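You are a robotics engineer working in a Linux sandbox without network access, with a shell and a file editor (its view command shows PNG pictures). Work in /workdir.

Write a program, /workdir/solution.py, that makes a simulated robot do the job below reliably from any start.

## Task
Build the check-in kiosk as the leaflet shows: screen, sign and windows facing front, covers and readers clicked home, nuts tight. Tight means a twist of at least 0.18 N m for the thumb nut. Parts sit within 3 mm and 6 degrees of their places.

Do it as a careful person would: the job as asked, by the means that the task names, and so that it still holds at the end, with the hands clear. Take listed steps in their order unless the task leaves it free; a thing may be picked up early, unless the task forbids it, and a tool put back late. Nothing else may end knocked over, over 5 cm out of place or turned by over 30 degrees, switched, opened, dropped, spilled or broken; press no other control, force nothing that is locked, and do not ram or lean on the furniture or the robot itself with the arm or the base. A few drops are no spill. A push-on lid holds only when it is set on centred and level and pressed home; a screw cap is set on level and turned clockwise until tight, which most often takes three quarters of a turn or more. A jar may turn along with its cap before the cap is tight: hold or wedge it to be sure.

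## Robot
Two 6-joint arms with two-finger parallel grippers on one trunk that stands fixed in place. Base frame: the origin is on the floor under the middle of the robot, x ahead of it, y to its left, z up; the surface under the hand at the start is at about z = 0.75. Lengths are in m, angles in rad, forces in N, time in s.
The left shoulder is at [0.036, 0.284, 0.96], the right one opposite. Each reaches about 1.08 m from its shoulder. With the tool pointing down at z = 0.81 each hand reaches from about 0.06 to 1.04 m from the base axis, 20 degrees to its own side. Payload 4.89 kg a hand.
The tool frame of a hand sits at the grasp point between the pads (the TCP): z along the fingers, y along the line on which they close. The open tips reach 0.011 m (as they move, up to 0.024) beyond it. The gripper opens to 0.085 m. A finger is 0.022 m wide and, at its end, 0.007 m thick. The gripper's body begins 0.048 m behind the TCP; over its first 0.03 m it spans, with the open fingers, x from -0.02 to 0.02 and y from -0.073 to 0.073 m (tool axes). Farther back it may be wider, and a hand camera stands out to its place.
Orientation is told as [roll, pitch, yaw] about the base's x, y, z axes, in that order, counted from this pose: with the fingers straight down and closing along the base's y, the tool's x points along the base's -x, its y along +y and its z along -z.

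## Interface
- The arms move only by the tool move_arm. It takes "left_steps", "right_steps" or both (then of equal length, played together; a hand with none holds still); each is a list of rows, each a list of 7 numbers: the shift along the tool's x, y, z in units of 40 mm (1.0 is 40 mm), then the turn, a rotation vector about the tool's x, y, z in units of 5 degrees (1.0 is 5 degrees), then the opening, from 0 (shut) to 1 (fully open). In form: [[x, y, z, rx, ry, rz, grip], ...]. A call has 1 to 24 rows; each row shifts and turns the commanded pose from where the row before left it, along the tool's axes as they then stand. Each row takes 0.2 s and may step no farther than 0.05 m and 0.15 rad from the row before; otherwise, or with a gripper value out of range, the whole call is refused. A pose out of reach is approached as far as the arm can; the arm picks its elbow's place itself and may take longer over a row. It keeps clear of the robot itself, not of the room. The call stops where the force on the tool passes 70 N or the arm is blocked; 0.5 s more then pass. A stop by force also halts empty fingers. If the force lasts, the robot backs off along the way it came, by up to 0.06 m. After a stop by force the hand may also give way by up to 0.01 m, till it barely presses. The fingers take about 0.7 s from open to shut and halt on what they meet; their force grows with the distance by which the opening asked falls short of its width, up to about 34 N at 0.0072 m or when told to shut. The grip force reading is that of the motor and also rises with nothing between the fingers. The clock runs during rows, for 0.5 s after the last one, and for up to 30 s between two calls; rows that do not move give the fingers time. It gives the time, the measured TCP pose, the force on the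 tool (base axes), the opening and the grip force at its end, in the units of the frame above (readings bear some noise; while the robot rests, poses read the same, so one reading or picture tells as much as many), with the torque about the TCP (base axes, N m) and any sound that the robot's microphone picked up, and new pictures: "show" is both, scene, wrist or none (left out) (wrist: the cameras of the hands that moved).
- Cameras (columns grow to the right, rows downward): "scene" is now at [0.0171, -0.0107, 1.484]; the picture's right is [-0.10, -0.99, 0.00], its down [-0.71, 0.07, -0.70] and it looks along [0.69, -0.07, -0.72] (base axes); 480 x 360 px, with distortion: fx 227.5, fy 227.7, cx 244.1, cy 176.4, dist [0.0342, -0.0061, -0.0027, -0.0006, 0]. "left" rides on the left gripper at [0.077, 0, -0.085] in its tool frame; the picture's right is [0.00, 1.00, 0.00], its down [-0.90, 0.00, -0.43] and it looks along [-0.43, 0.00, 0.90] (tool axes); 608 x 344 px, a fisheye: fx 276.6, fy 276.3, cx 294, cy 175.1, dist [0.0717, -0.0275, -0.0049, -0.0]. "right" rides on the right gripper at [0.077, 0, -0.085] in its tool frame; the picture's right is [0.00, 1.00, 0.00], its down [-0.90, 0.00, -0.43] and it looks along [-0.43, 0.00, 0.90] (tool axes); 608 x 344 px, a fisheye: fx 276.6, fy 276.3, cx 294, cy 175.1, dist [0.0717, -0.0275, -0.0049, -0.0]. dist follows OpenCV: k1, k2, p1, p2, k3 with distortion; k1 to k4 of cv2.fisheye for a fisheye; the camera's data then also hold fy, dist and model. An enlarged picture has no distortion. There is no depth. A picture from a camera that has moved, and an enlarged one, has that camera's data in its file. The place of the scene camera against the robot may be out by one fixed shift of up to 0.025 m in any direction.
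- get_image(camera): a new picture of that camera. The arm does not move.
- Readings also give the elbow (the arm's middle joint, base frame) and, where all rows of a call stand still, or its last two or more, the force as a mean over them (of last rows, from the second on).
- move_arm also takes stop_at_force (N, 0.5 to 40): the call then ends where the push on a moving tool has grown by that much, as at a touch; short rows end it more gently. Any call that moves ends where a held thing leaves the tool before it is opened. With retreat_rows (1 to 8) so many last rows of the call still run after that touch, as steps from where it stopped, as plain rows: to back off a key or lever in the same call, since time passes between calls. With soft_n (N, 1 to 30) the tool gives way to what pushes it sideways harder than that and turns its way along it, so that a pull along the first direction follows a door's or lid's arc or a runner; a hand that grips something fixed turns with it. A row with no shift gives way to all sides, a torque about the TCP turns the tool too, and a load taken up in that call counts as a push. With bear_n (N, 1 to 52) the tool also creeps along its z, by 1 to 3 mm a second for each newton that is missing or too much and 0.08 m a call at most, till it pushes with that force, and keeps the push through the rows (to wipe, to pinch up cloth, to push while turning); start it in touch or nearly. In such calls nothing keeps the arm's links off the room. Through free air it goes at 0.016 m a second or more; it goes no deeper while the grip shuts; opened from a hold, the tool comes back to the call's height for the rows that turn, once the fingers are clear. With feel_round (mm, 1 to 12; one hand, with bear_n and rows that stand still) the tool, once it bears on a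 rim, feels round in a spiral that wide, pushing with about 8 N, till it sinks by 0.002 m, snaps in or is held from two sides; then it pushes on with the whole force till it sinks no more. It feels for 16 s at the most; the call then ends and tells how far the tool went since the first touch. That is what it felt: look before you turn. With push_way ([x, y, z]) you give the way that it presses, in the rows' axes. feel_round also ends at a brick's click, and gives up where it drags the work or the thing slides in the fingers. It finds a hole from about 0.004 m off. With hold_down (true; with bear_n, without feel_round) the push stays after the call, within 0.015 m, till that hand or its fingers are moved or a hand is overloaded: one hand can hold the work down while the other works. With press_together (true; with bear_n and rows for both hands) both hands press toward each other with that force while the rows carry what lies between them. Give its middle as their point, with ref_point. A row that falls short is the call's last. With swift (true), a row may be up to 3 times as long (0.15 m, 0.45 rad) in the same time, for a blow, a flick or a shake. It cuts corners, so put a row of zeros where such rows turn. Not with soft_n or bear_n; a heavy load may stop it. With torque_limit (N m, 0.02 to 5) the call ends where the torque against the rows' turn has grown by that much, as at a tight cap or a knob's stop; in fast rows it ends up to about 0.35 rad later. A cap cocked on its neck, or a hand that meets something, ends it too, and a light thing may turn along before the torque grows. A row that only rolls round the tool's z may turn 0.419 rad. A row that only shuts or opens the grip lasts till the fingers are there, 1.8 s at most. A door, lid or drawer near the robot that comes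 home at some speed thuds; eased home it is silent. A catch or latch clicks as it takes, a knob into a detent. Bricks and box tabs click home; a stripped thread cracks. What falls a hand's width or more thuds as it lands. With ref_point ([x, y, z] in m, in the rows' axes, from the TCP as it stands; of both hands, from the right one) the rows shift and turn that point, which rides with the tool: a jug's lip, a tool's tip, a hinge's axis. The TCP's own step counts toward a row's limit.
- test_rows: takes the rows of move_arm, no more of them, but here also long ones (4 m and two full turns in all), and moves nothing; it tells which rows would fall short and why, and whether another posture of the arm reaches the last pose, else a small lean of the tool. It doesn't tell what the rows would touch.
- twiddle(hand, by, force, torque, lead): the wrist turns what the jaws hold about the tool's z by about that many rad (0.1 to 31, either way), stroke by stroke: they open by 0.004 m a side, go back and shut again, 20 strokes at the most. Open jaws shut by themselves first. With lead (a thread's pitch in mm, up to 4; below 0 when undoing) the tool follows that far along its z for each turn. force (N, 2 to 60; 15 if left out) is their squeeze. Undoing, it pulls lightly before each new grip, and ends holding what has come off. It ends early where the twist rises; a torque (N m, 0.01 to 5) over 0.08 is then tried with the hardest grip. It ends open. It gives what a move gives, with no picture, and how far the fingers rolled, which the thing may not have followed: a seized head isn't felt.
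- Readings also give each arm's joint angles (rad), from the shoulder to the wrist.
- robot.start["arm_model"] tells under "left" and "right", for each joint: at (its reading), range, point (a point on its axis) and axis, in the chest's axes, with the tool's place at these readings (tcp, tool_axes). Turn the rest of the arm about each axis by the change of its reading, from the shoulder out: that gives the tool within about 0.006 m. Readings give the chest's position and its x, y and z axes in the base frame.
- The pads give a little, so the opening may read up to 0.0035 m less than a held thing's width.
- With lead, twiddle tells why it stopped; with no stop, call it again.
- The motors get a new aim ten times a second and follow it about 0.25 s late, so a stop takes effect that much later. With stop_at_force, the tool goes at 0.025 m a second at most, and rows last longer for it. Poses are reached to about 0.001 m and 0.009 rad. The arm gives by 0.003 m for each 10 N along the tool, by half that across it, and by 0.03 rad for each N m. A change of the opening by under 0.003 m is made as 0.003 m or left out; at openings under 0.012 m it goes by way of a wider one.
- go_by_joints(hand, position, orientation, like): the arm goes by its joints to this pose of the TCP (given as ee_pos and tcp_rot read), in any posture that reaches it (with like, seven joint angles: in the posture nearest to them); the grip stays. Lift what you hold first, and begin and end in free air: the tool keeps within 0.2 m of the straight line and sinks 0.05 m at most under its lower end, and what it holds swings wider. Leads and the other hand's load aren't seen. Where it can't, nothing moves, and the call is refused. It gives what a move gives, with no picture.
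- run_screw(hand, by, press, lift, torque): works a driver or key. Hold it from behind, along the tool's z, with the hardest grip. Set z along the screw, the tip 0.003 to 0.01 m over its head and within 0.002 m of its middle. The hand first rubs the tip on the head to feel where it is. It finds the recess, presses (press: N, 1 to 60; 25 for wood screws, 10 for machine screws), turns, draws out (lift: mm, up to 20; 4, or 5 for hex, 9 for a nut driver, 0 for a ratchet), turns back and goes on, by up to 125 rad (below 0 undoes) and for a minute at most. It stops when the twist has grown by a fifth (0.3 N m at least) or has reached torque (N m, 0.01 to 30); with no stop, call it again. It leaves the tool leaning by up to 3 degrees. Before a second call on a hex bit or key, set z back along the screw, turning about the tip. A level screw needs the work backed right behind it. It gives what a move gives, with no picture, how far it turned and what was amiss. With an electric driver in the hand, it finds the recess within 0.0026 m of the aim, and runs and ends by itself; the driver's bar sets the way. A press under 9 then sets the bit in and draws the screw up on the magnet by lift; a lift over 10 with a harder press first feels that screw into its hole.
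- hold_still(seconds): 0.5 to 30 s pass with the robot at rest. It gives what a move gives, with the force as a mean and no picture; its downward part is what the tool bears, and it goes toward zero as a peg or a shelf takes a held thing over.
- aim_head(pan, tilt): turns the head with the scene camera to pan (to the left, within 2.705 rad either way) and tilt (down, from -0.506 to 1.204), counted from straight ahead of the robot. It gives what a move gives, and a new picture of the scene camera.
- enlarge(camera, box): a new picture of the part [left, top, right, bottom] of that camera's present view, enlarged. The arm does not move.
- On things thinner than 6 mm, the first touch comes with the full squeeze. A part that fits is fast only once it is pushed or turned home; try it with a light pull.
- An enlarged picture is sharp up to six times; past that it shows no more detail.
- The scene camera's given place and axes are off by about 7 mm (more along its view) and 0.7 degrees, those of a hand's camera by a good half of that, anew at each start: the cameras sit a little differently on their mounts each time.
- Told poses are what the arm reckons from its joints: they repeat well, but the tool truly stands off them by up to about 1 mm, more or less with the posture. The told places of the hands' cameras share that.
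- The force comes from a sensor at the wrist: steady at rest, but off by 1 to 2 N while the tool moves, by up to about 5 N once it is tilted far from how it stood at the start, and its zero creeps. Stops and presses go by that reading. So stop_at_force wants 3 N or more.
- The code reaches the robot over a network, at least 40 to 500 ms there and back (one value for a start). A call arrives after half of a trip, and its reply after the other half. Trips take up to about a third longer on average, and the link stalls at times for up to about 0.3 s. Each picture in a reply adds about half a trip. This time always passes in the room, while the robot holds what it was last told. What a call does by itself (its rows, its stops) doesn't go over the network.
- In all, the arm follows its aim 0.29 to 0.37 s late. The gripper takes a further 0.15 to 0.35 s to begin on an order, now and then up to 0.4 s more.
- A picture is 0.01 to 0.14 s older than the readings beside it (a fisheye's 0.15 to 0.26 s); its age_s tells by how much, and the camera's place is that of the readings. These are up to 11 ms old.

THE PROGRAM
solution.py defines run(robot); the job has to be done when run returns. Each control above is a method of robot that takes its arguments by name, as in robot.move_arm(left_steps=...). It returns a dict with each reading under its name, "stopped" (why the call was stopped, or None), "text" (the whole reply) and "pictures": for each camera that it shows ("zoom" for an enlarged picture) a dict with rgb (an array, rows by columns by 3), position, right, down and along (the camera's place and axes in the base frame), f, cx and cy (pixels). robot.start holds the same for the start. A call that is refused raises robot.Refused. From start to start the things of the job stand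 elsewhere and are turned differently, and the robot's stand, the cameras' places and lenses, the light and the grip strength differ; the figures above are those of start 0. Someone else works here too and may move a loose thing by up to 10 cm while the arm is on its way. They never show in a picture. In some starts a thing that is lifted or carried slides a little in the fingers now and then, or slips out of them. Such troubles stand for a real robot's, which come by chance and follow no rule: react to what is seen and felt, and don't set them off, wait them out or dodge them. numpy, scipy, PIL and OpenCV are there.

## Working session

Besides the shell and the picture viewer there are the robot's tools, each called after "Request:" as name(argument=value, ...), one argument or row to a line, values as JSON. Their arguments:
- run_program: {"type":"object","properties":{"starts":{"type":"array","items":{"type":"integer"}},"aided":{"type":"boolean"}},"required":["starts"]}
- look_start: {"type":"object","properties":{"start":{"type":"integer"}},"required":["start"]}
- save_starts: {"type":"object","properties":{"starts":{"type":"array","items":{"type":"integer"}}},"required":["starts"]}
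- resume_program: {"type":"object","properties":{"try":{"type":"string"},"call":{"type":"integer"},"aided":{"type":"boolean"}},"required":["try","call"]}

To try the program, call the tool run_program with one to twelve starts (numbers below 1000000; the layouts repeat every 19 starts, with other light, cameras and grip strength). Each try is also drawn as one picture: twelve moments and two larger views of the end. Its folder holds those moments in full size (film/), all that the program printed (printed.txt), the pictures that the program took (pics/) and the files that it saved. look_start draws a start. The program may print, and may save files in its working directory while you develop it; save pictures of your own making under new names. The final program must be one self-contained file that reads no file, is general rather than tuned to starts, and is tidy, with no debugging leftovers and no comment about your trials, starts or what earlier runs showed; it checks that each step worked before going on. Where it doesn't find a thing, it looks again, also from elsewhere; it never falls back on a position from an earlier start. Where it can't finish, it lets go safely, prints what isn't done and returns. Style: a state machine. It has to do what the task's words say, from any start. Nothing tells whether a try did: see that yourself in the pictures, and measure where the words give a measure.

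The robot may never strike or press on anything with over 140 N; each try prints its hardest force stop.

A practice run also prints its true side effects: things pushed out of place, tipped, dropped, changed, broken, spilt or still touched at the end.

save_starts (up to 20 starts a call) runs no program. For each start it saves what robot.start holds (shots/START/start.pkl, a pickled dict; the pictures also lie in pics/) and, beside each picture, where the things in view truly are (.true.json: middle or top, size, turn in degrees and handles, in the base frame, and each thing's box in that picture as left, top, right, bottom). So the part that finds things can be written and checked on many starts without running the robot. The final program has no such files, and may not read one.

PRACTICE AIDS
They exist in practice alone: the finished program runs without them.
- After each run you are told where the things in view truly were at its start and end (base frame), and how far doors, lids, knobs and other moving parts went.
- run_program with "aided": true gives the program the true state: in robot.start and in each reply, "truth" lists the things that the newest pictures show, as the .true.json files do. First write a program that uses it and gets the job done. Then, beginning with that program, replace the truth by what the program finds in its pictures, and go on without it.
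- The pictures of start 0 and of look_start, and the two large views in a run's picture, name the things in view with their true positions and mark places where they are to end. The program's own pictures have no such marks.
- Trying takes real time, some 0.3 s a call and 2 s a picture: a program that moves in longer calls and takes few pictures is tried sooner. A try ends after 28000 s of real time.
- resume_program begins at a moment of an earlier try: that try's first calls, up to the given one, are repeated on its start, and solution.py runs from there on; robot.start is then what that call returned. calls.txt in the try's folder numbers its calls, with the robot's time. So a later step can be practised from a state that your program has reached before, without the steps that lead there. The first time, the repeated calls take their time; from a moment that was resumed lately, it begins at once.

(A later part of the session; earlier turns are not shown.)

```bash
cd /workdir && cat src/a_geom.py src/b_models.py
```

```text
"""Builds the check-in kiosk from its leaflet.

The parts are found and followed by fitting their edge models to enlarged hand-camera
pictures. A planner picks a grasp that is free at both ends of each move, and lays a part
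down in between where it has to be turned over. A state machine takes each part through
look, grasp, carry, fit and check.
"""
import collections
import enum
import functools
import itertools

import cv2
import numpy as np
from scipy.spatial.transform import Rotation

# ---------------------------------------------------------------- geometry

X, Y, Z = np.eye(3)
MM = 1e-3
TABLE = 0.75
BOARD = 0.009
FINGERS_DOWN = np.diag([-1.0, 1.0, -1.0])
inv = np.linalg.inv
norm = np.linalg.norm


def rot(vector):
    return Rotation.from_rotvec(vector).as_matrix()


def rotvec(matrix):
    return Rotation.from_matrix(matrix).as_rotvec()


def unit(v):
    v = np.asarray(v, float)
    return v / np.maximum(norm(v, axis=-1, keepdims=True), 1e-12)


def pose(place=(0, 0, 0), axes=np.eye(3)):
    T = np.eye(4)
    T[:3, :3], T[:3, 3] = axes, place
    return T


def turned(axis, degrees):
    return pose(axes=rot(axis * np.radians(degrees)))


def shifted(T, by):
    return pose(T[:3, 3] + by, T[:3, :3])


def apply(T, points):
    return np.asarray(points, float) @ T[:3, :3].T + T[:3, 3]


def heading(T):
    return np.arctan2(T[1, 0], T[0, 0])


def angle(a, b):
    return np.arctan2(norm(np.cross(a, b)), a @ b)


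def swing(a, b):
    """Rotation vector of the shortest turn from direction a to direction b."""
    return unit(np.cross(a, b)) * angle(a, b)


def gap(A, B):
    """Distance and angle between two poses."""
    return norm(A[:3, 3] - B[:3, 3]), norm(rotvec(A[:3, :3].T @ B[:3, :3]))


class Boxes:
    """A set of oriented boxes."""

    def __init__(self, mid=(), half=(), axes=None):
        self.mid = np.reshape(mid, (-1, 3)).astype(float)
        self.half = np.reshape(half, (-1, 3)).astype(float)
        self.axes = np.tile(np.eye(3), (len(self.mid), 1, 1)) if axes is None else axes

    def __len__(self):
        return len(self.mid)

    def __getitem__(self, which):
        return Boxes(self.mid[which], self.half[which], self.axes[which].reshape(-1, 3, 3))

    def __add__(self, other):
        return Boxes(np.r_[self.mid, other.mid], np.r_[self.half, other.half],
                     np.r_[self.axes, other.axes])

    def at(self, T):
        return Boxes(apply(T, self.mid), self.half, T[:3, :3] @ self.axes)

    def grown(self, by):
        return Boxes(self.mid, self.half + by, self.axes)

    def corners(self):
        signs = np.array(list(itertools.product((-1, 1), repeat=3)))
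        reach = np.einsum("bij,bcj->bci", self.axes, self.half[:, None] * signs)
        return (self.mid[:, None] + reach).reshape(-1, 3)

    def above(self, height):
        """Those that reach higher than this."""
        return self[self.corners()[:, 2].reshape(-1, 8).max(1) > height]

    def depth(self, points):
        """How far each point lies inside each box (below zero: outside)."""
        local = np.einsum("bji,pbj->pbi", self.axes, points[:, None] - self.mid)
        return (self.half - np.abs(local)).min(2)

    def hide(self, points, eye):
        """For each point and box, whether the box lies between the point and the eye."""
        start = np.einsum("bji,bj->bi", self.axes, eye - self.mid)
        ray = ((points - eye) @ self.axes).transpose(1, 0, 2)
        ray[np.abs(ray) < 1e-9] = 1e-9
        half = self.half - 0.4 * MM
        a, b = (-half - start) / ray, (half - start) / ray
        enter, leave = np.minimum(a, b).max(2), np.maximum(a, b).min(2)
        return (enter < leave) & (enter < 1) & (leave > 0)

    def clearance(self, other, far=0.03):
        """Smallest gap to the other boxes by separating axes (below zero: they overlap)."""
        apart = other.mid[None] - self.mid[:, None]
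        span, other_span = (np.einsum("bij,bj->bi", np.abs(s.axes), s.half) for s in (self, other))
        i, j = np.nonzero((np.abs(apart) - span[:, None] - other_span).max(2) < far)
        if not len(i):
            return far
        A, B = self.axes[i].transpose(0, 2, 1), other.axes[j].transpose(0, 2, 1)
        ways = np.concatenate([A, B, np.cross(A[:, :, None], B[:, None]).reshape(-1, 9, 3)], 1)
        length = norm(ways, axis=2)
        gaps = (np.abs(ways @ apart[i, j][..., None])
                - np.abs(ways @ self.axes[i]) @ self.half[i][..., None]
                - np.abs(ways @ other.axes[j]) @ other.half[j][..., None])[..., 0]
        gaps = np.where(length > 0.01, gaps / np.maximum(length, 0.01), -1.0)
        return min(far, gaps.max(1).min())


class Shape:
    """A thing's solids and the edges that a camera sees of it, written in millimetres.

    Each edge sample holds the centre of its rounding, its direction, the normals of the two
    faces that meet there, the rounding's radius and the solid that it belongs to.
    """

    def __init__(self, spacing=4.0):
        self.spacing = spacing
        self.solids = Boxes()
        self.samples = np.zeros((0, 14))

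    def _add(self, centre, along, first, second, radius):
        centre = np.atleast_2d(centre)
        columns = [np.broadcast_to(v, centre.shape) for v in (centre * MM, along, first, second)]
        extra = np.ones((len(centre), 1)) * np.c_[radius * MM, 0 * radius + len(self.solids) - 1]
        self.samples = np.r_[self.samples, np.hstack(columns + [extra])]

    def _spread(self, length):
        count = max(2, round(length / self.spacing))
        return ((np.arange(count) + 0.5) / count - 0.5)[:, None] * (length - min(2, length / 3))

    def _solid(self, wide, deep, z, at):
        half = np.array([wide, deep, z[1] - z[0]]) / 2
        mid = np.array([*at, (z[0] + z[1]) / 2])
        self.solids += Boxes(mid * MM, half * MM)
        return mid, half

    def block(self, wide, deep, z, at=(0, 0), bevel=0.6):
        mid, half = self._solid(wide, deep, z, at)
        for k, a, b in itertools.product(range(3), (-1, 1), (-1, 1)):
            first, second = a * np.eye(3)[k - 1], b * np.eye(3)[k - 2]
            centre = mid + (first + second) * (half - bevel)
            along = np.eye(3)[k]
            self._add(centre + self._spread(2 * half[k]) * along, along, first, second, bevel)
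        return self

    def rod(self, across, z, at=(0, 0), bevel=0.0, taper=0.0):
        mid, half = self._solid(across, across, z, at)
        heights = self._spread(2 * half[2])
        radii = across / 2 - 0.3 * np.maximum(taper - half[2] - heights[:, 0], 0)
        for way, radius in ((Z, across / 2), (-Z, across / 2 - 0.3 * taper)):
            self._add(mid + heights * Z, way, 0 * Z, 0 * Z, radii)
            out = self._spokes(2 * radius)
            centre = mid + way * (half[2] - bevel) + out * (radius - bevel)
            self._add(centre, np.cross(Z, out), way, out, bevel)
        return self

    def _spokes(self, across):
        count = max(12, round(np.pi * across / self.spacing))
        turn = np.arange(count) * 2 * np.pi / count
        return np.c_[np.cos(turn), np.sin(turn), 0 * turn]

    def square(self, wide, deep, at, facing=Z):
        """A window, or the rim of a hole, on the last solid."""
        across = np.cross(facing, X)
        for way, other, length, width in ((X, across, wide, deep), (across, X, deep, wide)):
            for side in (-0.5, 0.5):
                centre = at + side * width * other + self._spread(length) * way
                self._add(centre, way, facing, facing, 0)
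        return self

    def circle(self, across, at, facing=Z):
        out = self._spokes(across)
        self._add(at + out * across / 2, np.cross(Z, out), facing, facing, 0)
        return self

    def join(self, other, T):
        """Takes in another shape at that pose."""
        samples = other.samples[::max(round(self.spacing / other.spacing), 1)].copy()
        samples[:, :12] = (samples[:, :12].reshape(-1, 3) @ T[:3, :3].T).reshape(-1, 12)
        samples[:, :3] += T[:3, 3]
        samples[:, 13] += len(self.solids)
        self.samples = np.r_[self.samples, samples]
        self.solids += other.solids.at(T)
        return self

    def done(self):
        """Drops the edges that are buried in, or flush with, another solid."""
        centre, _, first, second, radius, owner = self._columns()
        others = np.arange(len(self.solids)) != owner[:, None]
        corner = centre + (first + second) * radius[:, None]
        covered = [((self.solids.depth(corner + (a * first + b * second) * 0.1 * MM) > 0)
                    & others).any(1) for a, b in ((1, 1), (1, -1), (-1, 1))]
        free = (covered[0] == (covered[1] | covered[2])) & ~(covered[1] & covered[2])
        self.samples = self.samples[free]
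        corners = self.solids.corners()
        self.low, self.high = corners.min(0), corners.max(0)
        self.mid, self.size = (self.low + self.high) / 2, self.high - self.low
        return self

    def travel(self, A, B):
        """How far its corners move, at the most, from one pose to another."""
        corners = self.solids.corners()
        return norm(apply(A, corners) - apply(B, corners), axis=1).max()

    def _columns(self):
        s = self.samples
        return s[:, 0:3], s[:, 3:6], s[:, 6:9], s[:, 9:12], s[:, 12], s[:, 13].astype(int)

    def outline(self, eye):
        """Points and directions of the edges seen from the eye, all in the thing's own frame."""
        centre, along, first, second, radius, owner = self._columns()
        view = unit(eye - centre)
        a, b = (first * view).sum(1), (second * view).sum(1)
        bulge = first + second
        side = unit(np.cross(along, view))
        side[(side * bulge).sum(1) < 0] *= -1
        points = centre + radius[:, None] * np.where(((a > 0) & (b > 0))[:, None], unit(bulge), side)
        seen = ((np.maximum(a, b) > 0.2) | ~bulge.any(1)) & (np.abs((along * view).sum(1)) < 0.96)
        index = np.flatnonzero(seen)
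        if len(self.solids) > 1:
            probe = points[index] + bulge[index] * radius[index, None] * 0.4
            hidden = self.solids.hide(probe, eye)
            hidden[np.arange(len(index)), owner[index]] = False
            index = index[~hidden.any(1)]
        return points[index], along[index], index


# ---------------------------------------------------------------- the things of the job

BOX_TURNS = sorted(np.round(Rotation.create_group("O").as_matrix()), key=lambda R: -np.trace(R) - 9 * R[2, 2])
HALF_TURN = [rot(Z * k * np.pi) for k in range(2)]
QUARTER_TURNS = [rot(Z * k * np.pi / 2) for k in range(4)]
ROUND = [rot(Z * k * np.pi / 6) for k in range(12)]


def either_way_up(turns):
    return turns + [turn @ rot(X * np.pi) for turn in turns]


class Kind:
    """One sort of thing (lengths in mm).

    colour: its top's tint against the base plate, and how far that may be off.
    same: the turns that change nothing about it.
    face: the print, window or hole (middle, normal, width, height) that tells which way it faces.
    grips: where the pads may close on it, as (height, axis, width).
    makeshift, aside: other grips, and offsets along its length, that do for carrying but not for fitting.
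    """

    def __init__(self, name, shape, colour, same=(np.eye(3),), face=None, grips=(), makeshift=(), aside=()):
        self.name, self.shape, self.face = name, shape.done(), face
        self.grips = [(0, *grip, False) for grip in grips] + [(0, *grip, True) for grip in makeshift]
        self.grips += [(way * x, *grip, True) for way in (1, -1) for x in aside for grip in grips]
        self.colour = np.array(colour, np.float32)
        self.round = len(same) >= len(ROUND)
        self.same = np.array([pose(shape.mid - R @ shape.mid, R) for R in same])
        self.body = shape.solids[[shape.solids.half.prod(1).argmax()]]
        core = shape.solids[(2 * shape.solids.half[:, 0] > 0.7 * shape.size[0])].corners()
        mid, size = (core.min(0) + core.max(0)) / 2, np.ptp(core, axis=0)
        self.alike = []
        for R in BOX_TURNS:
            known = any(np.allclose(A[:3, :3] @ S, R) for A in self.alike for S in same)
            if np.allclose(np.abs(R) @ size, size, atol=2.5 * MM) and not known:
                self.alike.append(pose(mid - R @ mid, R))

    def likeness(self, tints):
        return np.exp(-(((tints - self.colour[0]) / self.colour[1]) ** 2).sum(-1) / 8)

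    def resting(self, R, height=TABLE):
        """Its pose at this orientation, with its middle over the origin and its foot at that height."""
        middle = R @ self.shape.mid
        foot = (self.shape.solids.corners() @ R[2]).min()
        return pose((-middle[0], -middle[1], height - foot), R)

    def rests(self):
        """The orientations in which it stands or lies on a level top, upright first."""
        found = []
        for R in BOX_TURNS:
            on_end = abs(R[2, 0]) > 0.5 and self.shape.size[0] > 0.1 - MM
            known = any(np.allclose(R[2] @ S[:3, :3], A[2]) for A in found for S in self.same)
            if not on_end and not known:
                found.append(R)
        return found

    def steady(self, R):
        """Whether it stays put when it is set down this way."""
        corners = apply(self.resting(R, 0), self.shape.solids.corners())
        foot = corners[corners[:, 2] < 0.5 * MM]
        rolls = self in (ROLL, STYLUS) and abs(R[2, 2]) < 0.5
        return not rolls and np.ptp(foot[:, :2], axis=0).min() > 0.15 * corners[:, 2].max()

    def stances(self, any_side):
        """The poses to look for at first: on the table, on a board, or propped on a board's edge."""
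        small = self.shape.size.max() < 0.07
        leans = [rot(rot(Z * k * np.pi / 3) @ X * 0.3) for k in range(6 * small)]
        poses = []
        for R in self.rests()[:None if any_side else 1]:
            poses += [self.resting(R, TABLE + height) for height in (0, BOARD / 2, BOARD, 0.014)]
            poses += [self.resting(lean @ R) for lean in leans]
        return poses

    def falls(self):
        """The poses to look for after a fall, a list for each side: on top of things or leaning on them."""
        groups = {}
        for R in self.rests():
            size = np.abs(R) @ self.shape.size
            poses = [self.resting(R, TABLE + height) for height in np.arange(0, 0.055, 0.0045)]
            for axis, length in ((Y, max(size[0], size[2])), (X, max(size[1], size[2]))):
                step = min(0.012 / length, 0.27)
                for lean in np.arange(step, min(0.09 / length, 0.8), step):
                    poses += [self.resting(rot(axis * lean * way) @ R, TABLE + height)
                              for way in (1, -1) for height in (0.002, 0.012)]
            groups.setdefault(np.abs(R[2]).argmax() if len(self.shape.solids) == 1 else tuple(R[2]), poses)
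        return list(groups.values())


def base_shape():
    shape = Shape(5).block(260, 200, (0, 14), bevel=1.5).block(199.6, 37.8, (14, 26), (0, 68.2), 0.8)
    for x, wide in ((-70, 51.1), (0, 63.1), (70, 51.1)):
        shape.square(wide, 29.1, (x, 68.2, 25))
    for x in (-92, 92):
        shape.block(32.2, 30.3, (14, 42), (x, 0), 0.8).square(24.3, 22.3, (x, 0, 41))
    shape.block(43.7, 43.7, (14, 18.7), (-94, -66)).rod(10, (18.7, 45), (-94, -66), 0.8)
    shape.block(28.4, 21.4, (14, 25), (-22, -66), 1).square(12.4, 5.3, (-22, -66, 24))
    shape.block(23.4, 23.4, (14, 25), (42, -66), 1).square(9.3, 9.3, (42, -66, 24))
    return shape.block(30.8, 30.8, (14, 24), (100, -66), 0.8).square(22.8, 22.8, (100, -66, 23))


def post_shape():
    shape = Shape(3).block(24, 22, (0, 28)).block(10.2, 10.8, (28, 150), bevel=0.1)
    for y in (-8.1, 8.1):
        shape.block(23.6, 5.4, (28, 150), (0, y), 0.2)
    return shape.rod(6, (150, 172), bevel=0.8)


def rail_shape():
    shape = Shape(3).block(216, 24, (0, 12), bevel=0.1).circle(7.9, (-92, 0, 12)).circle(7.9, (92, 0, 12))
    return shape.block(108, 14.4, (12, 21), bevel=1).square(100.5, 6.4, (0, 0, 20))


def ring_shape(across, hole, high):
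    return Shape(2).rod(across, (0, high)).circle(hole, (0, 0, high)).circle(hole, (0, 0, 0), -Z)


def reader_shape(peg, body, window):
    shape = Shape(2).block(*peg[:2], (0, peg[2]), bevel=0.1)
    shape.block(*body[:2], (peg[2], peg[2] + body[2]), bevel=2)
    return shape.square(*window[:2], (0, -body[1] / 2, window[2]), -Y)


def printer_cover_shape():
    return Shape(2).block(51, 51, (0, 40)).square(34, 6, (0, -25.5, 17.8), -Y).square(45, 45, (0, 0, 1), -Z)


def board_shape(*racks):
    shape = Shape(8).block(238, 298, (0, 9), bevel=1)
    for at, wide, deep, high in racks:
        shape.block(wide, deep, (9, 9 + high), at, 1.5)
    return shape


def leaflet_shape():
    shape = Shape(10).block(420, 4, (0, 302))
    for z in (51, 139):
        shape.square(402, 88, (0, -2, z), -Y)
    return shape


GREY = ((0.03, -0.03, 0.3), (0.07, 0.1, 9.0))
WHITE = ((0.03, -0.05, 0.42), (0.06, 0.08, 0.3))
BLACK = ((0.03, -0.02, -0.42), (0.07, 0.08, 0.3))
WOOD = ((0.17, -0.27, 0.03), (0.1, 0.15, 0.4))
TEAL = ((-0.52, -0.03, -0.1), (0.2, 0.1, 0.4))
GREEN = ((-0.53, -0.44, -0.22), (0.2, 0.15, 0.4))
RED = ((0.7, -0.07, -0.18), (0.25, 0.12, 0.4))
ORANGE = ((0.55, -0.48, 0.03), (0.18, 0.2, 0.4))
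BLUE = ((-0.23, 0.46, -0.15), (0.15, 0.2, 0.4))

BASE = Kind("base", base_shape(), ((0, 0, 0), (0.2, 0.25, 1)))
LEAFLET = Kind("leaflet", leaflet_shape(), GREY)
PACK = Kind("power pack", Shape(2).block(62, 28, (0, 30)), GREEN, either_way_up(HALF_TURN),
            grips=((15, Y, 28), (15, Z, 30)), makeshift=((15, X, 62),))
BLOCK = Kind("ballast block", Shape(2).block(50, 28, (0, 30)), GREY, either_way_up(HALF_TURN),
             grips=((15, Y, 28), (15, Z, 30)), makeshift=((15, X, 50),))
COVER = Kind("ballast cover", Shape(3).block(207, 45, (0, 36)).square(201, 39, (0, 0, 1), -Z), WHITE, HALF_TURN,
             grips=((18, Y, 45), (18, Z, 36)), aside=(65,))
POST = Kind("post", post_shape(), GREY, HALF_TURN, grips=((124, Y, 21.6), (75, Y, 21.6), (75, X, 23.6)),
            makeshift=((45, Y, 21.6), (45, X, 23.6), (124, X, 23.6)))
SILL = Kind("sill", Shape(3).block(146, 20, (0, 16), bevel=1).block(172, 9, (0, 16), bevel=1), BLACK,
            either_way_up(HALF_TURN), grips=((8, Y, 20), (8, Z, 16)), aside=(50,))
TABLET = Kind("tablet", Shape(3).block(172, 9, (0, 105), bevel=1), BLACK,
              face=((0, -4.5, 38.5), -Y, 82, 25), grips=((82, Y, 9), (23, Y, 9)), aside=(55,))
RAIL = Kind("rail", rail_shape(), WHITE, HALF_TURN, grips=((6, Y, 24), (10.5, Z, 21), (6, Z, 12)), aside=(40, 72))
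SIGN = Kind("sign", Shape(3).block(100, 6, (0, 46)), TEAL,
            face=((0, -3, 35.5), -Y, 74, 11), grips=((31, Y, 6), (23, Z, 46)), aside=(32,))
NUT = Kind("thumb nut", Shape(2).rod(14, (0, 4)).rod(27.5, (4, 15)).circle(6.5, (0, 0, 15)), BLACK, ROUND,
           grips=((9.5, Y, 27.4), (7.5, Z, 15)))
HOLDER = Kind("stylus holder", Shape(2).block(22, 22, (0, 40)).square(11, 11, (0, 0, 38)), WHITE,
              QUARTER_TURNS, face=((0, 0, 38.5), Z, 11, 11), grips=((24, Y, 22),), makeshift=((20, Z, 40),))
ROLL = Kind("label roll", ring_shape(37.6, 12, 28), WHITE, either_way_up(ROUND),
            grips=((14, Y, 37.4), (14, Z, 28)))
STYLUS = Kind("stylus", Shape(2).rod(9, (0, 95), bevel=1, taper=9.5), RED, ROUND,
              grips=((72, Y, 9), (54, Y, 9), (28, Y, 9)))
ORANGE_READER = Kind("orange reader", reader_shape((8.6, 8.6, 10.5), (30, 28, 42), (20, 18, 32.6)), ORANGE,
                     face=((0, -14, 32.6), -Y, 20, 18), grips=((31.5, X, 30), (31.5, Y, 28)))
BLUE_READER = Kind("blue reader", reader_shape((12, 5, 10.5), (44, 24, 36), (34, 17, 31.2)), BLUE,
                   face=((0, -12, 31.2), -Y, 34, 17), grips=((28, X, 44), (28, Y, 24)))
PRINTER_COVER = Kind("printer cover", printer_cover_shape(), TEAL,
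                     face=((0, -25.5, 17.8), -Y, 34, 6), grips=((22, X, 51), (22, Y, 51)),
                     makeshift=((20, Z, 40),))

# Each parts board, a part that comes in one of its racks, and where that rack is.
BOARDS = (
    (Kind("frame board", board_shape(((0, 60), 114, 18, 12), ((0, 125), 188, 22, 16),
                                     ((-96, 60), 38, 36, 20), ((96, 60), 38, 36, 20)), WOOD), SIGN, (0, 60, 0)),
    (Kind("small parts board", board_shape(((-82, 35), 31, 23, 13), ((-74, 113), 22, 22, 30),
                                           ((76, 112), 27, 27, 13)), WOOD), BLUE_READER, (-82, 35, 0)),
)
LOOSE_KINDS = (POST, TABLET, SIGN, COVER, RAIL, SILL, PRINTER_COVER, BLUE_READER, STYLUS, PACK,
               ORANGE_READER, ROLL, NUT, HOLDER, BLOCK)


class Place:
    """Where a part belongs on the base (mm), how deep it goes in, and how hard it is pushed home (N).

    A part that spans both posts goes in end by end: ends says how far out those are, and how
    far each may keep back from its post as it goes in.
    """

    def __init__(self, kind, at, depth, push, clicks=False, ends=None):
        self.kind, self.pose, self.depth = kind, pose(np.multiply(at, MM)), depth * MM
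        self.push, self.clicks, self.ends = push, clicks, ends


LEAFLET_STEPS = (
    Place(PACK, (0, 68.2, 14), 12, 8),
    Place(BLOCK, (-70, 68.2, 14), 12, 8),
    Place(BLOCK, (70, 68.2, 14), 12, 8),
    Place(COVER, (0, 68.2, 14), 30, 34, clicks=True),
    Place(POST, (-92, 0, 14), 28, 20),
    Place(POST, (92, 0, 14), 28, 20),
    Place(SILL, (0, 0, 42), 122, 8, ends=(86, 1.4)),
    Place(TABLET, (0, 0, 58), 106, 8, ends=(86, 1.4)),
    Place(RAIL, (0, 0, 164), 22, 10, ends=(92, 0)),
    Place(NUT, (-92, 0, 176), 10, 4),
    Place(NUT, (92, 0, 176), 10, 4),
    Place(SIGN, (0, 0, 176), 9, 10),
    Place(HOLDER, (100, -66, 14), 10, 10),
    Place(ROLL, (-94, -66, 18.7), 26, 5),
    Place(ORANGE_READER, (42, -66, 14.5), 10.5, 34, clicks=True),
    Place(BLUE_READER, (-22, -66, 14.5), 10.5, 34, clicks=True),
    Place(PRINTER_COVER, (-94, -66, 14), 33, 34, clicks=True),
    Place(STYLUS, (100, -66, 17), 37, 4),
)
```

```bash
cd /workdir && cat src/c_vision.py
```

```text
# ---------------------------------------------------------------- edge fitting

CAMERA = pose([0.077, 0, -0.085], np.array([[0, -0.9018, -0.4322], [1, 0, 0], [0, -0.4322, 0.9018]]))
FAINT = 0.04
PRINTED = 0.17


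def sample(image, u, v):
    return cv2.remap(image, u.astype(np.float32), v.astype(np.float32), cv2.INTER_LINEAR,
                     borderMode=cv2.BORDER_REPLICATE)


def line_map(image, faint):
    """Each pixel's edge as a vector at twice its angle, at most 1 long."""
    gx, gy = (cv2.Sobel(image, -1, dx, 1 - dx, scale=0.25) for dx in (1, 0))
    xx, yy, xy = (cv2.transform(a * b, np.ones((1, 3))) for a, b in ((gx, gx), (gy, gy), (gx, gy)))
    return cv2.merge([yy - xx, -2 * xy]) / (xx + yy + faint ** 2)[..., None]


class Camera:
    """A hand camera's place on the tool, and how the base plate's colour looks to it."""

    def __init__(self):
        self.mount = CAMERA.copy()
        self.plate = np.log([150.0, 150.0, 150.0])


class View:
    """An enlarged picture, with where it was taken from and what stood in front of it."""

    def __init__(self, picture, tool, camera, fingers):
        self.rgb = np.ascontiguousarray(picture["rgb"], np.uint8)
        self.f, self.centre = picture["f"], np.array([picture["cx"], picture["cy"]]) - 0.5
        self.tool, self.camera, self.fingers = tool, camera, fingers
        self.size = np.array(self.rgb.shape[1::-1])
        self._soft = {}
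        self.clear = np.ones(self.rgb.shape[:2], np.uint8)
        for corners in fingers.corners().reshape(-1, 8, 3):
            pixels, depth = self.project(corners)
            if depth.min() > 0.01:
                cv2.fillConvexPoly(self.clear, cv2.convexHull(pixels.astype(np.int32)), 0)

    @property
    def pose(self):
        return self.tool @ self.camera.mount

    def soft(self, blur):
        """The picture's logarithm, blurred by about so many pixels."""
        level = int(np.clip(np.round(np.log2(max(blur, 0.1) / 0.8)), 0, 3))
        if level not in self._soft:
            image = np.log(self.rgb.astype(np.float32) + 30)
            self._soft[level] = cv2.GaussianBlur(image, (0, 0), 0.8 * 2 ** level)
        return self._soft[level]

    def shrink(self):
        """Frees the memory that the blurred pictures take."""
        self._soft.clear()

    def project(self, points):
        T = self.pose
        local = (points - T[:3, 3]) @ T[:3, :3]
        depth = np.maximum(local[..., 2], 1e-3)
        return self.f * local[..., :2] / depth[..., None] + self.centre, depth

    def shows(self, points, others=None):
        pixels, _ = self.project(points)
        seen = ((pixels > 4) & (pixels < self.size - 5)).all(1)
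        blockers = self.fingers if others is None else self.fingers + others
        if len(blockers) and seen.any():
            seen[seen] = ~blockers.hide(points[seen], self.pose[:3, 3]).any(1)
        return seen

    def colours(self, points):
        pixels, _ = self.project(points)
        return sample(self.soft(0.8), pixels[:, :1], pixels[:, 1:])[:, 0]

    def trace(self, points, along, reach):
        """Looks across each model edge for the picture's edge.

        Gives the edge's normal in the picture, the found edge's place along that normal, and
        its strength from 0 to 1.
        """
        pixels, depth = self.project(points)
        way = unit(self.project(points + along * MM)[0] - pixels)
        normal = way[:, ::-1] * (1, -1)
        step = max(reach * self.f / np.median(depth) / 9, 0.6)
        ticks = np.arange(-11, 12)
        stretch = max(step, min(3.0, 0.6 * MM * self.f / np.median(depth)), 1.2)
        grid = (pixels[:, None, None] + normal[:, None, None] * (ticks * step)[:, None, None]
                + way[:, None, None] * (np.arange(-2, 3) * stretch)[:, None])
        grid = grid.reshape(len(points), -1, 2)
        patch = sample(self.soft(0.8 * step), grid[..., 0], grid[..., 1]).reshape(-1, len(ticks), 5, 3)
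        slope = patch[:, 2:] - patch[:, :-2]
        mean = slope.mean(2)
        slant = norm(slope[:, :, 3:].mean(2) - slope[:, :, :2].mean(2), axis=2)
        rise = norm(mean, axis=2)
        peak = (rise[:, 1:-1] >= rise[:, :-2]) & (rise[:, 1:-1] > rise[:, 2:])
        clean = np.maximum(rise - 0.5 * slant, 0)[:, 1:-1] ** 2
        strength = peak * clean / (clean + FAINT ** 2)
        nearness = np.exp(-0.5 * (ticks[2:-2] / 6.0) ** 2)
        best = (strength * (0.15 + rise[:, 1:-1]) ** 0.5 * nearness).argmax(1)
        rows = np.arange(len(points))
        a, b, c = (rise[rows, best + k] for k in range(3))
        offset = ticks[2:-2][best] + np.clip(0.5 * (a - c) / np.minimum(a - 2 * b + c, -1e-9), -1, 1)
        return normal, (normal * pixels).sum(1) + offset * step, strength[rows, best]

    def misses(self, points, normal, found):
        """How far, in metres, the found edges lie off the points, and which way that is."""
        pixels, depth = self.project(points)
        flat = (pixels - self.centre) / self.f
        way = np.c_[normal, -(normal * flat).sum(1)] @ self.pose[:3, :3].T
        return (found - (normal * pixels).sum(1)) * depth / self.f, way


def match(shape, T, view, reach, others=None):
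    """The shape's edges at pose T paired with the edges of one view."""
    points, along, index = shape.outline(apply(inv(T), view.pose[:3, 3]))
    seen = view.shows(apply(T, points), others)
    if seen.sum() < 3:
        return None
    points, along = points[seen], along[seen]
    return (points, *view.trace(apply(T, points), along @ T[:3, :3].T, reach), index[seen])


def matches(shape, T, views, reach, others=None):
    pairs = ((view, match(shape, T, view, reach, others)) for view in views)
    return [(view, *pair) for view, pair in pairs if pair is not None]


def support(shape, T, views, others):
    """How well the views bear out each visible piece of the shape's edges, and which piece that is."""
    hits, pieces = [np.zeros(0)], [np.zeros(0, int)]
    for view, points, normal, found, strength, index in matches(shape, T, views, 1.2 * MM, others):
        points = apply(T, points)
        slack = 0.4 * MM + 0.7 * view.project(points)[1] / view.f
        hits.append(strength * np.exp(-0.5 * (view.misses(points, normal, found)[0] / slack) ** 2))
        pieces.append(index)
    return np.concatenate(hits), np.concatenate(pieces)


def agreement(shape, T, views, others=None):
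    """The share of the shape's visible edges that the views bear out, and how many are visible."""
    hits, _ = support(shape, T, views, others)
    return hits.sum() / (len(hits) + 5), len(hits)


def around(T, middle, axes, spans, steps):
    """Poses near T: shifted along two axes and turned about a third (mm and degrees)."""
    ticks = [np.arange(-(span // step), span // step + 1) * step for span, step in zip(spans, steps)]
    shifts = (ticks[0][:, None, None] * axes[0] + ticks[1][:, None] * axes[1]).reshape(-1, 3) * MM
    poses = np.array([pose(middle) @ turned(axes[2], turn) @ pose(-middle) @ T for turn in ticks[2]])
    poses = np.repeat(poses[:, None], len(shifts), 1)
    poses[..., :3, 3] += shifts
    return poses.reshape(-1, 4, 4)


def hunt(shape, poses, views, blur, others=None):
    """The one of these poses whose edges the views, blurred by so many mm, bear out best."""
    T, votes = poses[len(poses) // 2], np.zeros(len(poses))
    for view in views:
        points, along, _ = shape.outline(apply(inv(T), view.pose[:3, 3]))
        seen = np.flatnonzero(view.shows(apply(T, points), others))
        if len(seen) < 3:
            continue
        seen = seen[::len(seen) // 150 + 1]
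        ends = np.r_[points[seen], points[seen] + along[seen] * MM]
        pixels, depth = view.project(ends @ poses[:, :3, :3].transpose(0, 2, 1) + poses[:, None, :3, 3])
        pixels, ahead = np.split(pixels, 2, 1)
        u, v = np.moveaxis(unit(ahead - pixels), 2, 0)
        sigma = max(blur * MM * view.f / np.median(depth), 0.8)
        lines = line_map(cv2.GaussianBlur(view.soft(0.8), (0, 0), sigma), FAINT / sigma)
        lines = sample(lines * view.clear[..., None], pixels[..., 0], pixels[..., 1])
        votes += (lines[..., 0] * (u * u - v * v) + lines[..., 1] * 2 * u * v).sum(1)
    return poses[votes.argmax()]


def belief(spread, axes=np.eye(3)):
    """The weight of knowing a pose within so many mm along, and degrees about, the axes."""
    frame = np.kron(np.eye(2), axes)
    return frame @ np.diag(np.multiply(spread, [MM] * 3 + [np.pi / 180] * 3) ** -2.0) @ frame.T


FREE = belief((20, 20, 20, 20, 20, 20))
LEVEL = belief((20, 20, 20, 0.05, 0.05, 20))
ON_TOP = belief((20, 20, 0.05, 0.02, 0.02, 20))


def solve(shape, T, pairs, reach, first, weight, camera=None):
    """Moves T, and the camera on its mount if one is given, to close the gaps between paired edges."""
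    for _ in range(3):
        middle = apply(T, shape.mid)
        drift = np.r_[middle - apply(first, shape.mid), rotvec(T[:3, :3] @ first[:3, :3].T)]
        H, g = np.eye(12) * 1e4, np.r_[-weight @ drift, np.zeros(6)]
        H[:6, :6] = weight
        for view, points, normal, found, strength, _ in pairs:
            points, eye = apply(T, points), view.pose
            miss, way = view.misses(points, normal, found)
            J = np.c_[way, np.cross(points - middle, way), np.zeros((len(way), 6))]
            if camera is not None:
                J[:, 6:] = -np.c_[way @ eye[:3, :3], np.cross(points - eye[:3, 3], way) @ eye[:3, :3]]
            noise = 0.1 * MM + 0.3 * norm(middle - eye[:3, 3]) / view.f
            trust = strength / (1 + (miss / (0.3 * reach)) ** 2) ** 2 * shape.spacing / 15 / noise ** 2
            H += J.T @ (J * trust[:, None])
            g += J.T @ (trust * miss)
        step = np.linalg.solve(H, g)
        T = pose(middle + step[:3], rot(step[3:6])) @ pose(-middle) @ T
        if camera is not None:
            camera.mount = camera.mount @ pose(step[6:9], rot(step[9:]))
    return T


def fit(shape, T, views, reaches, others=None, weight=FREE, first=None, camera=None):
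    """The pose near T that lays the shape's edges on those found within each reach (mm) in turn."""
    first = T if first is None else first
    for reach in np.multiply(reaches, MM):
        T = solve(shape, T, matches(shape, T, views, reach, others), reach, first, weight, camera)
    return T


def calibrate(camera, views, T):
    """Finds how a camera truly sits on its hand from views of the base; gives the base's pose."""
    shape, pairs = BASE.shape, []
    for view in views:
        ray = unit(T[:3, 3] - view.pose[:3, 3])
        poses = [around(shifted(T, ray * far * MM), T[:3, 3], (X, Y, Z), (22, 22, 2), (2, 2, 1))
                 for far in (-16, -8, 0, 8, 16)]
        seen = hunt(shape, np.concatenate(poses), [view], 0.8)
        pairs += matches(shape, fit(shape, seen, [view], (3, 2, 2, 1.5)), [view], 1.5 * MM)
    for reach in (0.1, 0.02, 0.005):
        T = solve(shape, T, pairs, reach, T, LEVEL, camera)
    T = fit(shape, T, views, (2, 1.5, 1, 1), weight=LEVEL, camera=camera)
    plate = apply(T, np.mgrid[-60:61:10, -35:36:10, 14:15].reshape(3, -1).T * MM)
    camera.plate = np.median(np.concatenate([view.colours(plate) for view in views]), 0)
    return T


def tint(logs):
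    """Red over green, blue over green, and brightness."""
    return np.stack([logs[..., 0] - logs[..., 1], logs[..., 2] - logs[..., 1], logs.mean(-1)], -1)


def top_tint(kind, T, views, others):
    """The colour of the side that is uppermost."""
    solid = kind.body.at(T)
    up = np.abs(solid.axes[0, 2]).argmax()
    grid = np.insert(np.mgrid[-0.7:0.7:5j, -0.7:0.7:5j].reshape(2, -1).T, up, np.sign(solid.axes[0, 2, up]), 1)
    points = solid.mid + (grid * solid.half) @ solid.axes[0].T
    seen = [(view, points[view.shows(points, others)]) for view in views]
    colours = [view.colours(points) - view.camera.plate for view, points in seen if len(points)]
    return np.median(tint(np.concatenate(colours)), 0) if colours else kind.colour[0]


def print_contrast(kind, T, views, others):
    """How much the place where the print should be stands out from its surround; None if unseen."""
    middle, normal, wide, high = kind.face
    grid = np.mgrid[-0.5:0.5:11j, -0.5:0.5:11j].reshape(2, -1).T
    rim = grid[np.abs(grid).max(1) == 0.5]
    flat = np.r_[grid * (wide - 2, high - 2), rim * (wide + 4, high + 4)]
    points = apply(T, (middle + flat @ [X, np.cross(normal, X)]) * MM)
    values, weights = [], []
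    for view in views:
        square_on = unit(view.pose[:3, 3] - points.mean(0)) @ T[:3, :3] @ normal
        if square_on > 0.3 and view.shows(points, others).mean() > 0.9:
            inside, outside = np.split(view.colours(points), [len(grid)])
            values.append(norm(inside.mean(0) - np.median(outside, 0)))
            weights.append(square_on ** 2)
    return np.average(values, weights=weights) if values else None


# ---------------------------------------------------------------- searching the table

class Relief:
    """The edges and colours that several views agree on, level by level above the table.

    What the known solids take up or hide is left out.
    """

    CELL, STEP, WAYS, MARGIN = 2 * MM, 3 * MM, 12, 0.25

    def __init__(self, views, low, high, known=Boxes()):
        self.views, self.low, self.known = views, np.array(low), known.corners().reshape(-1, 8, 3)
        self.cells = np.ceil((np.array(high) - low) / self.CELL).astype(int)
        self.pad = round(self.MARGIN / self.CELL)
        self.levels = {}

    def level(self, k):
        if k not in self.levels:
            total = np.zeros((*self.cells[::-1], 6), np.float32)
            for view in self.views:
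                self._lay(view, TABLE + k * self.STEP, total)
            lines = [np.round(127 * total[..., i] / (total[..., 5] + 0.3)).astype(np.int8) for i in (0, 1)]
            self.levels[k] = lines, tint(total[..., 2:5] / (total[..., 5:] + 0.001)).astype(np.float16)
        return self.levels[k]

    def edges(self, k, way):
        """How strong, from 0 to 7, the edges are that run one way at one level, padded and in one row."""
        (a, b), turn = self.level(k)[0], way * 2 * np.pi / self.WAYS
        strength = cv2.addWeighted(a, np.cos(turn) / 16, b, np.sin(turn) / 16, 0)
        return np.pad(np.clip(strength, 0, 7).view(np.uint8), self.pad).ravel()

    def _lay(self, view, height, total):
        eye, fine = view.pose, self.CELL / 2
        corners = np.array([(0, 0), (1, 0), (0, 1), (1, 1)]) * view.size
        rays = np.c_[(corners - view.centre) / view.f, np.ones(4)] @ eye[:3, :3].T
        ground = eye[:2, 3] + rays[:, :2] * (eye[2, 3] - height) / np.maximum(-rays[:, 2:], 0.2)
        first = np.clip((ground.min(0) - self.low) // self.CELL, 0, self.cells).astype(int)
        last = np.clip((ground.max(0) - self.low) // self.CELL, 0, self.cells).astype(int)
        if (last - first).min() < 2 or eye[2, 3] < height + 0.08:
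            return
        origin = np.r_[self.low + first * self.CELL - fine / 2, height]
        lens = np.array([[view.f, 0, view.centre[0]], [0, view.f, view.centre[1]], [0, 0, 1]])
        plane = lens @ eye[:3, :3].T @ np.c_[X * fine, Y * fine, origin - eye[:3, 3]]
        size, flags = tuple(last - first), cv2.INTER_LINEAR | cv2.WARP_INVERSE_MAP
        flat = cv2.warpPerspective(view.soft(0.8), plane, tuple(2 * (last - first)), flags=flags,
                                   borderMode=cv2.BORDER_REPLICATE)
        lines = line_map(flat, 1.5 * FAINT)
        lines, flat = (cv2.resize(v, size, interpolation=cv2.INTER_AREA) for v in (lines, flat))
        clear = cv2.warpPerspective(view.clear, plane @ np.diag([2, 2, 1]), size, flags=flags)
        above = self.known[self.known[..., 2].max(1) > height - self.STEP] - eye[:3, 3]
        drop = eye[2, 3] - height
        shadows = eye[:2, 3] + above[..., :2] * drop / np.clip(-above[..., 2:], 0.03, drop)
        for corners in np.round((shadows - self.low) / self.CELL - first).astype(np.int32):
            hull = cv2.convexHull(corners)
            cv2.polylines(cv2.fillConvexPoly(clear, hull, 0), [hull], True, 0, 2)
        layer = np.dstack([lines, flat - view.camera.plate.astype(np.float32), np.ones_like(clear)])
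        total[first[1]:last[1], first[0]:last[0]] += layer * clear[..., None]

    def search(self, kind, poses, count, yaws=None):
        """The likeliest places for a thing that rests in one of these poses, turned any way."""
        shape, wide = kind.shape, self.cells[0] + 2 * self.pad
        length, edges = self.cells[1] * wide, functools.lru_cache(100)(self.edges)
        best = np.zeros(self.cells[::-1], np.float32)
        which = np.zeros((*self.cells[::-1], 2), np.int16)
        for n, T in enumerate(poses):
            points, along, _ = shape.outline(apply(inv(T), 3 * Z))
            points, along = apply(T, points), along @ T[:3, :3].T
            chosen = np.flatnonzero(np.abs(along[:, 2]) < 0.6)
            chosen = chosen[np.linspace(0, len(chosen) - 1, 36).round().astype(int)]
            points, along = points[chosen], along[chosen]
            levels = np.round((points[:, 2] - TABLE) / self.STEP).astype(int)
            spins = sum(np.allclose(S[:3, :3] @ T[2, :3], T[2, :3]) for S in kind.same)
            step = np.degrees(3 * MM / norm(points[:, :2], axis=1).max())
            top, top_yaw = np.zeros(length, np.uint8), np.zeros(length, np.int16)
            for yaw in yaws or range(0, 360 // spins, max(round(step), 1)):
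                cells = np.round(apply(turned(Z, yaw), points)[:, :2] / self.CELL).astype(int)
                starts = (cells[:, 1] + self.pad) * wide + cells[:, 0]
                ways = (np.arctan2(along[:, 1], along[:, 0]) + np.radians(yaw)) / np.pi * self.WAYS
                votes = np.zeros(length, np.uint8)
                for k, way, start in zip(levels, ways.round().astype(int) % self.WAYS, starts):
                    votes += edges(k, way)[start:start + length]
                np.putmask(top_yaw, votes > top, yaw)
                np.maximum(top, votes, out=top)
            top, top_yaw = (v.reshape(-1, wide)[:, self.pad:-self.pad] for v in (top, top_yaw))
            patch = int(np.clip(0.7 * np.ptp(points[:, :2], axis=0).min() / self.CELL, 2, 12))
            tints = self.level(np.sort(levels)[18])[1].astype(np.float32)
            score = top * (0.4 + 0.6 * cv2.blur(kind.likeness(tints), (patch, patch)))
            better = score > best
            best[better], which[better, 0], which[better, 1] = score[better], n, top_yaw[better]
        found = []
        for _ in range(count):
            row, column = np.unravel_index(best.argmax(), best.shape)
            n, yaw = which[row, column]
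            place = self.low + np.array([column, row]) * self.CELL
            found.append((best[row, column], shifted(turned(Z, yaw) @ poses[n], np.r_[place, 0])))
            cv2.circle(best, (int(column), int(row)), 7, 0, -1)
        return found


def likelihood(kind, T, views, others):
    """How well edges and colour bear out a thing at this pose, from 0 to 1.

    Any long edge passes for the side of a long thing, so its ends have to show as well.
    """
    hits, pieces = support(kind.shape, T, views, others)
    ends = hits[np.abs(kind.shape.samples[pieces, 3 + kind.shape.size.argmax()]) < 0.7]
    share = hits.sum() / (len(hits) + 5)
    share = min(share, 0.4 * share + ends.sum() / (len(ends) + 1))
    return share * (0.4 + 0.6 * kind.likeness(top_tint(kind, T, views, others)))


def facing(kind, T, views, others):
    """The likeliest of the poses that look like T, and whether the print was plainly seen."""
    options = []
    for turn in kind.alike:
        guess = fit(kind.shape, T @ turn, views, (2, 1.5, 1.2), others)
        contrast = kind.face and print_contrast(kind, guess, views, others)
        printed = 0 if contrast is None else np.interp(contrast - PRINTED, (-0.1, 0.15, 1), (-0.2, 0.3, 0.6))
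        options.append((*agreement(kind.shape, guess, views, others), printed, guess))
    edges = np.mean([option[1] for option in options]) + 1

    def merit(option):
        share, count, printed, guess = option
        return (share - 0.35) * count / edges + printed + 0.015 * guess[2, 2]

    _, _, printed, T = max(options, key=merit)
    return T, printed > 0.15


def examine(kind, T, views, others):
    """Fits a thing near T whichever way it faces; gives how well it is borne out, and its pose."""
    shape = kind.shape
    views = [view for view in views if view.shows(apply(T, shape.mid[None]))[0] or shape.size.max() > 0.1]
    T = facing(kind, fit(shape, T, views, (5, 4, 3, 2, 1.5), others), views, others)[0]
    return likelihood(kind, T, views, others), T


def levelled(shape, T):
    """The pose turned about the shape's middle until the nearest side is level."""
    up = np.abs(T[2, :3]).argmax()
    axes = rot(swing(T[:3, up] * np.sign(T[2, up]), Z)) @ T[:3, :3]
    return pose(apply(T, shape.mid) - axes @ shape.mid, axes)


def settle(kind, T, views, others):
    """Fits a thing closely: level if that is borne out about as well as any tilt."""
    shape = kind.shape
    middle, flat = apply(T, shape.mid), levelled(shape, T)
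    level = [shifted(kind.resting(flat[:3, :3], TABLE + height), middle * (1, 1, 0)) for height in (0, BOARD)] + [flat]
    fits = []
    for reaches in ((2, 1.5, 1, 1), (5, 3, 2, 1.5, 1)):
        for guess in level:
            if abs(apply(guess, shape.mid)[2] - middle[2]) < 7 * MM:
                fits.append((0.05, fit(shape, guess, views, reaches, others, LEVEL)))
        fits.append((0, fit(shape, T, views, reaches, others)))
    return max(fits, key=lambda entry: entry[0] + agreement(shape, entry[1], views, others)[0])[1]


def locate(kind, T, views, others):
    """The pose of a thing that was at T or near it: it may have shifted, turned or come to lean since."""
    shape, best = kind.shape, settle(kind, T, views, others)
    score = likelihood(kind, best, views, others) + 0.1
    spans = np.where(shape.size > 0.08, 35, 17.5)
    for order in ([0, 1, 2], [1, 2, 0], [2, 0, 1]):
        if score > 0.85:
            break
        turn = min(np.degrees(5 * MM / norm(shape.size[order[:2]])), 5.5)
        poses = around(best, apply(best, shape.mid), best[:3, :3].T[order],
                       (*spans[order[:2]], 8 * turn), (2.5, 2.5, turn))
        found = settle(kind, examine(kind, hunt(shape, poses, views, 1.2, others), views, others)[1], views, others)
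        score, best = max((score, best), (likelihood(kind, found, views, others), found), key=lambda entry: entry[0])
    levers = norm(shape.size * (1 - np.eye(3)), axis=1) / 2
    for shift, turn in np.random.default_rng(0).normal(0, 3.5 * MM, (60, 2, 3)) if 0.25 < score < 0.72 else ():
        guess = best @ pose(shape.mid + shift, rot(turn / levers)) @ pose(-shape.mid)
        found = fit(shape, guess, views, (4, 3, 2, 1.5, 1), others)
        score, best = max((score, best), (likelihood(kind, found, views, others), found), key=lambda entry: entry[0])
    return best


def slide(shape, T, tool, views, others):
    """The pose of a part that was at T between the pads, and may have slid or swung there since."""
    axes = tool[:3, :3]
    x, y, z = axes.T
    turn = min(np.degrees(3 * MM / norm(shape.size)), 2.5)
    poses = around(T, apply(tool, 0.01 * Z), (x, z, y), (12, 18, 11 * turn), (1.2, 1.2, turn))
    firm, loose = belief((0.5, 0.7, 0.5, 0.3, 0.5, 0.4), axes), belief((5, 0.7, 5, 0.3, 8, 0.4), axes)
    guesses = (T, firm), (T, loose), (hunt(shape, poses, views, 0.5, others), loose)
    fits = [fit(shape, guess, views, (2, 1.5, 1, 1), others, weight) for guess, weight in guesses]
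    doubt = 0.08 if len(views) > 1 else 0.15
    return max(fits, key=lambda found: agreement(shape, found, views, others)[0]
               - doubt * min(shape.travel(T, found) / 0.006, 1))
```

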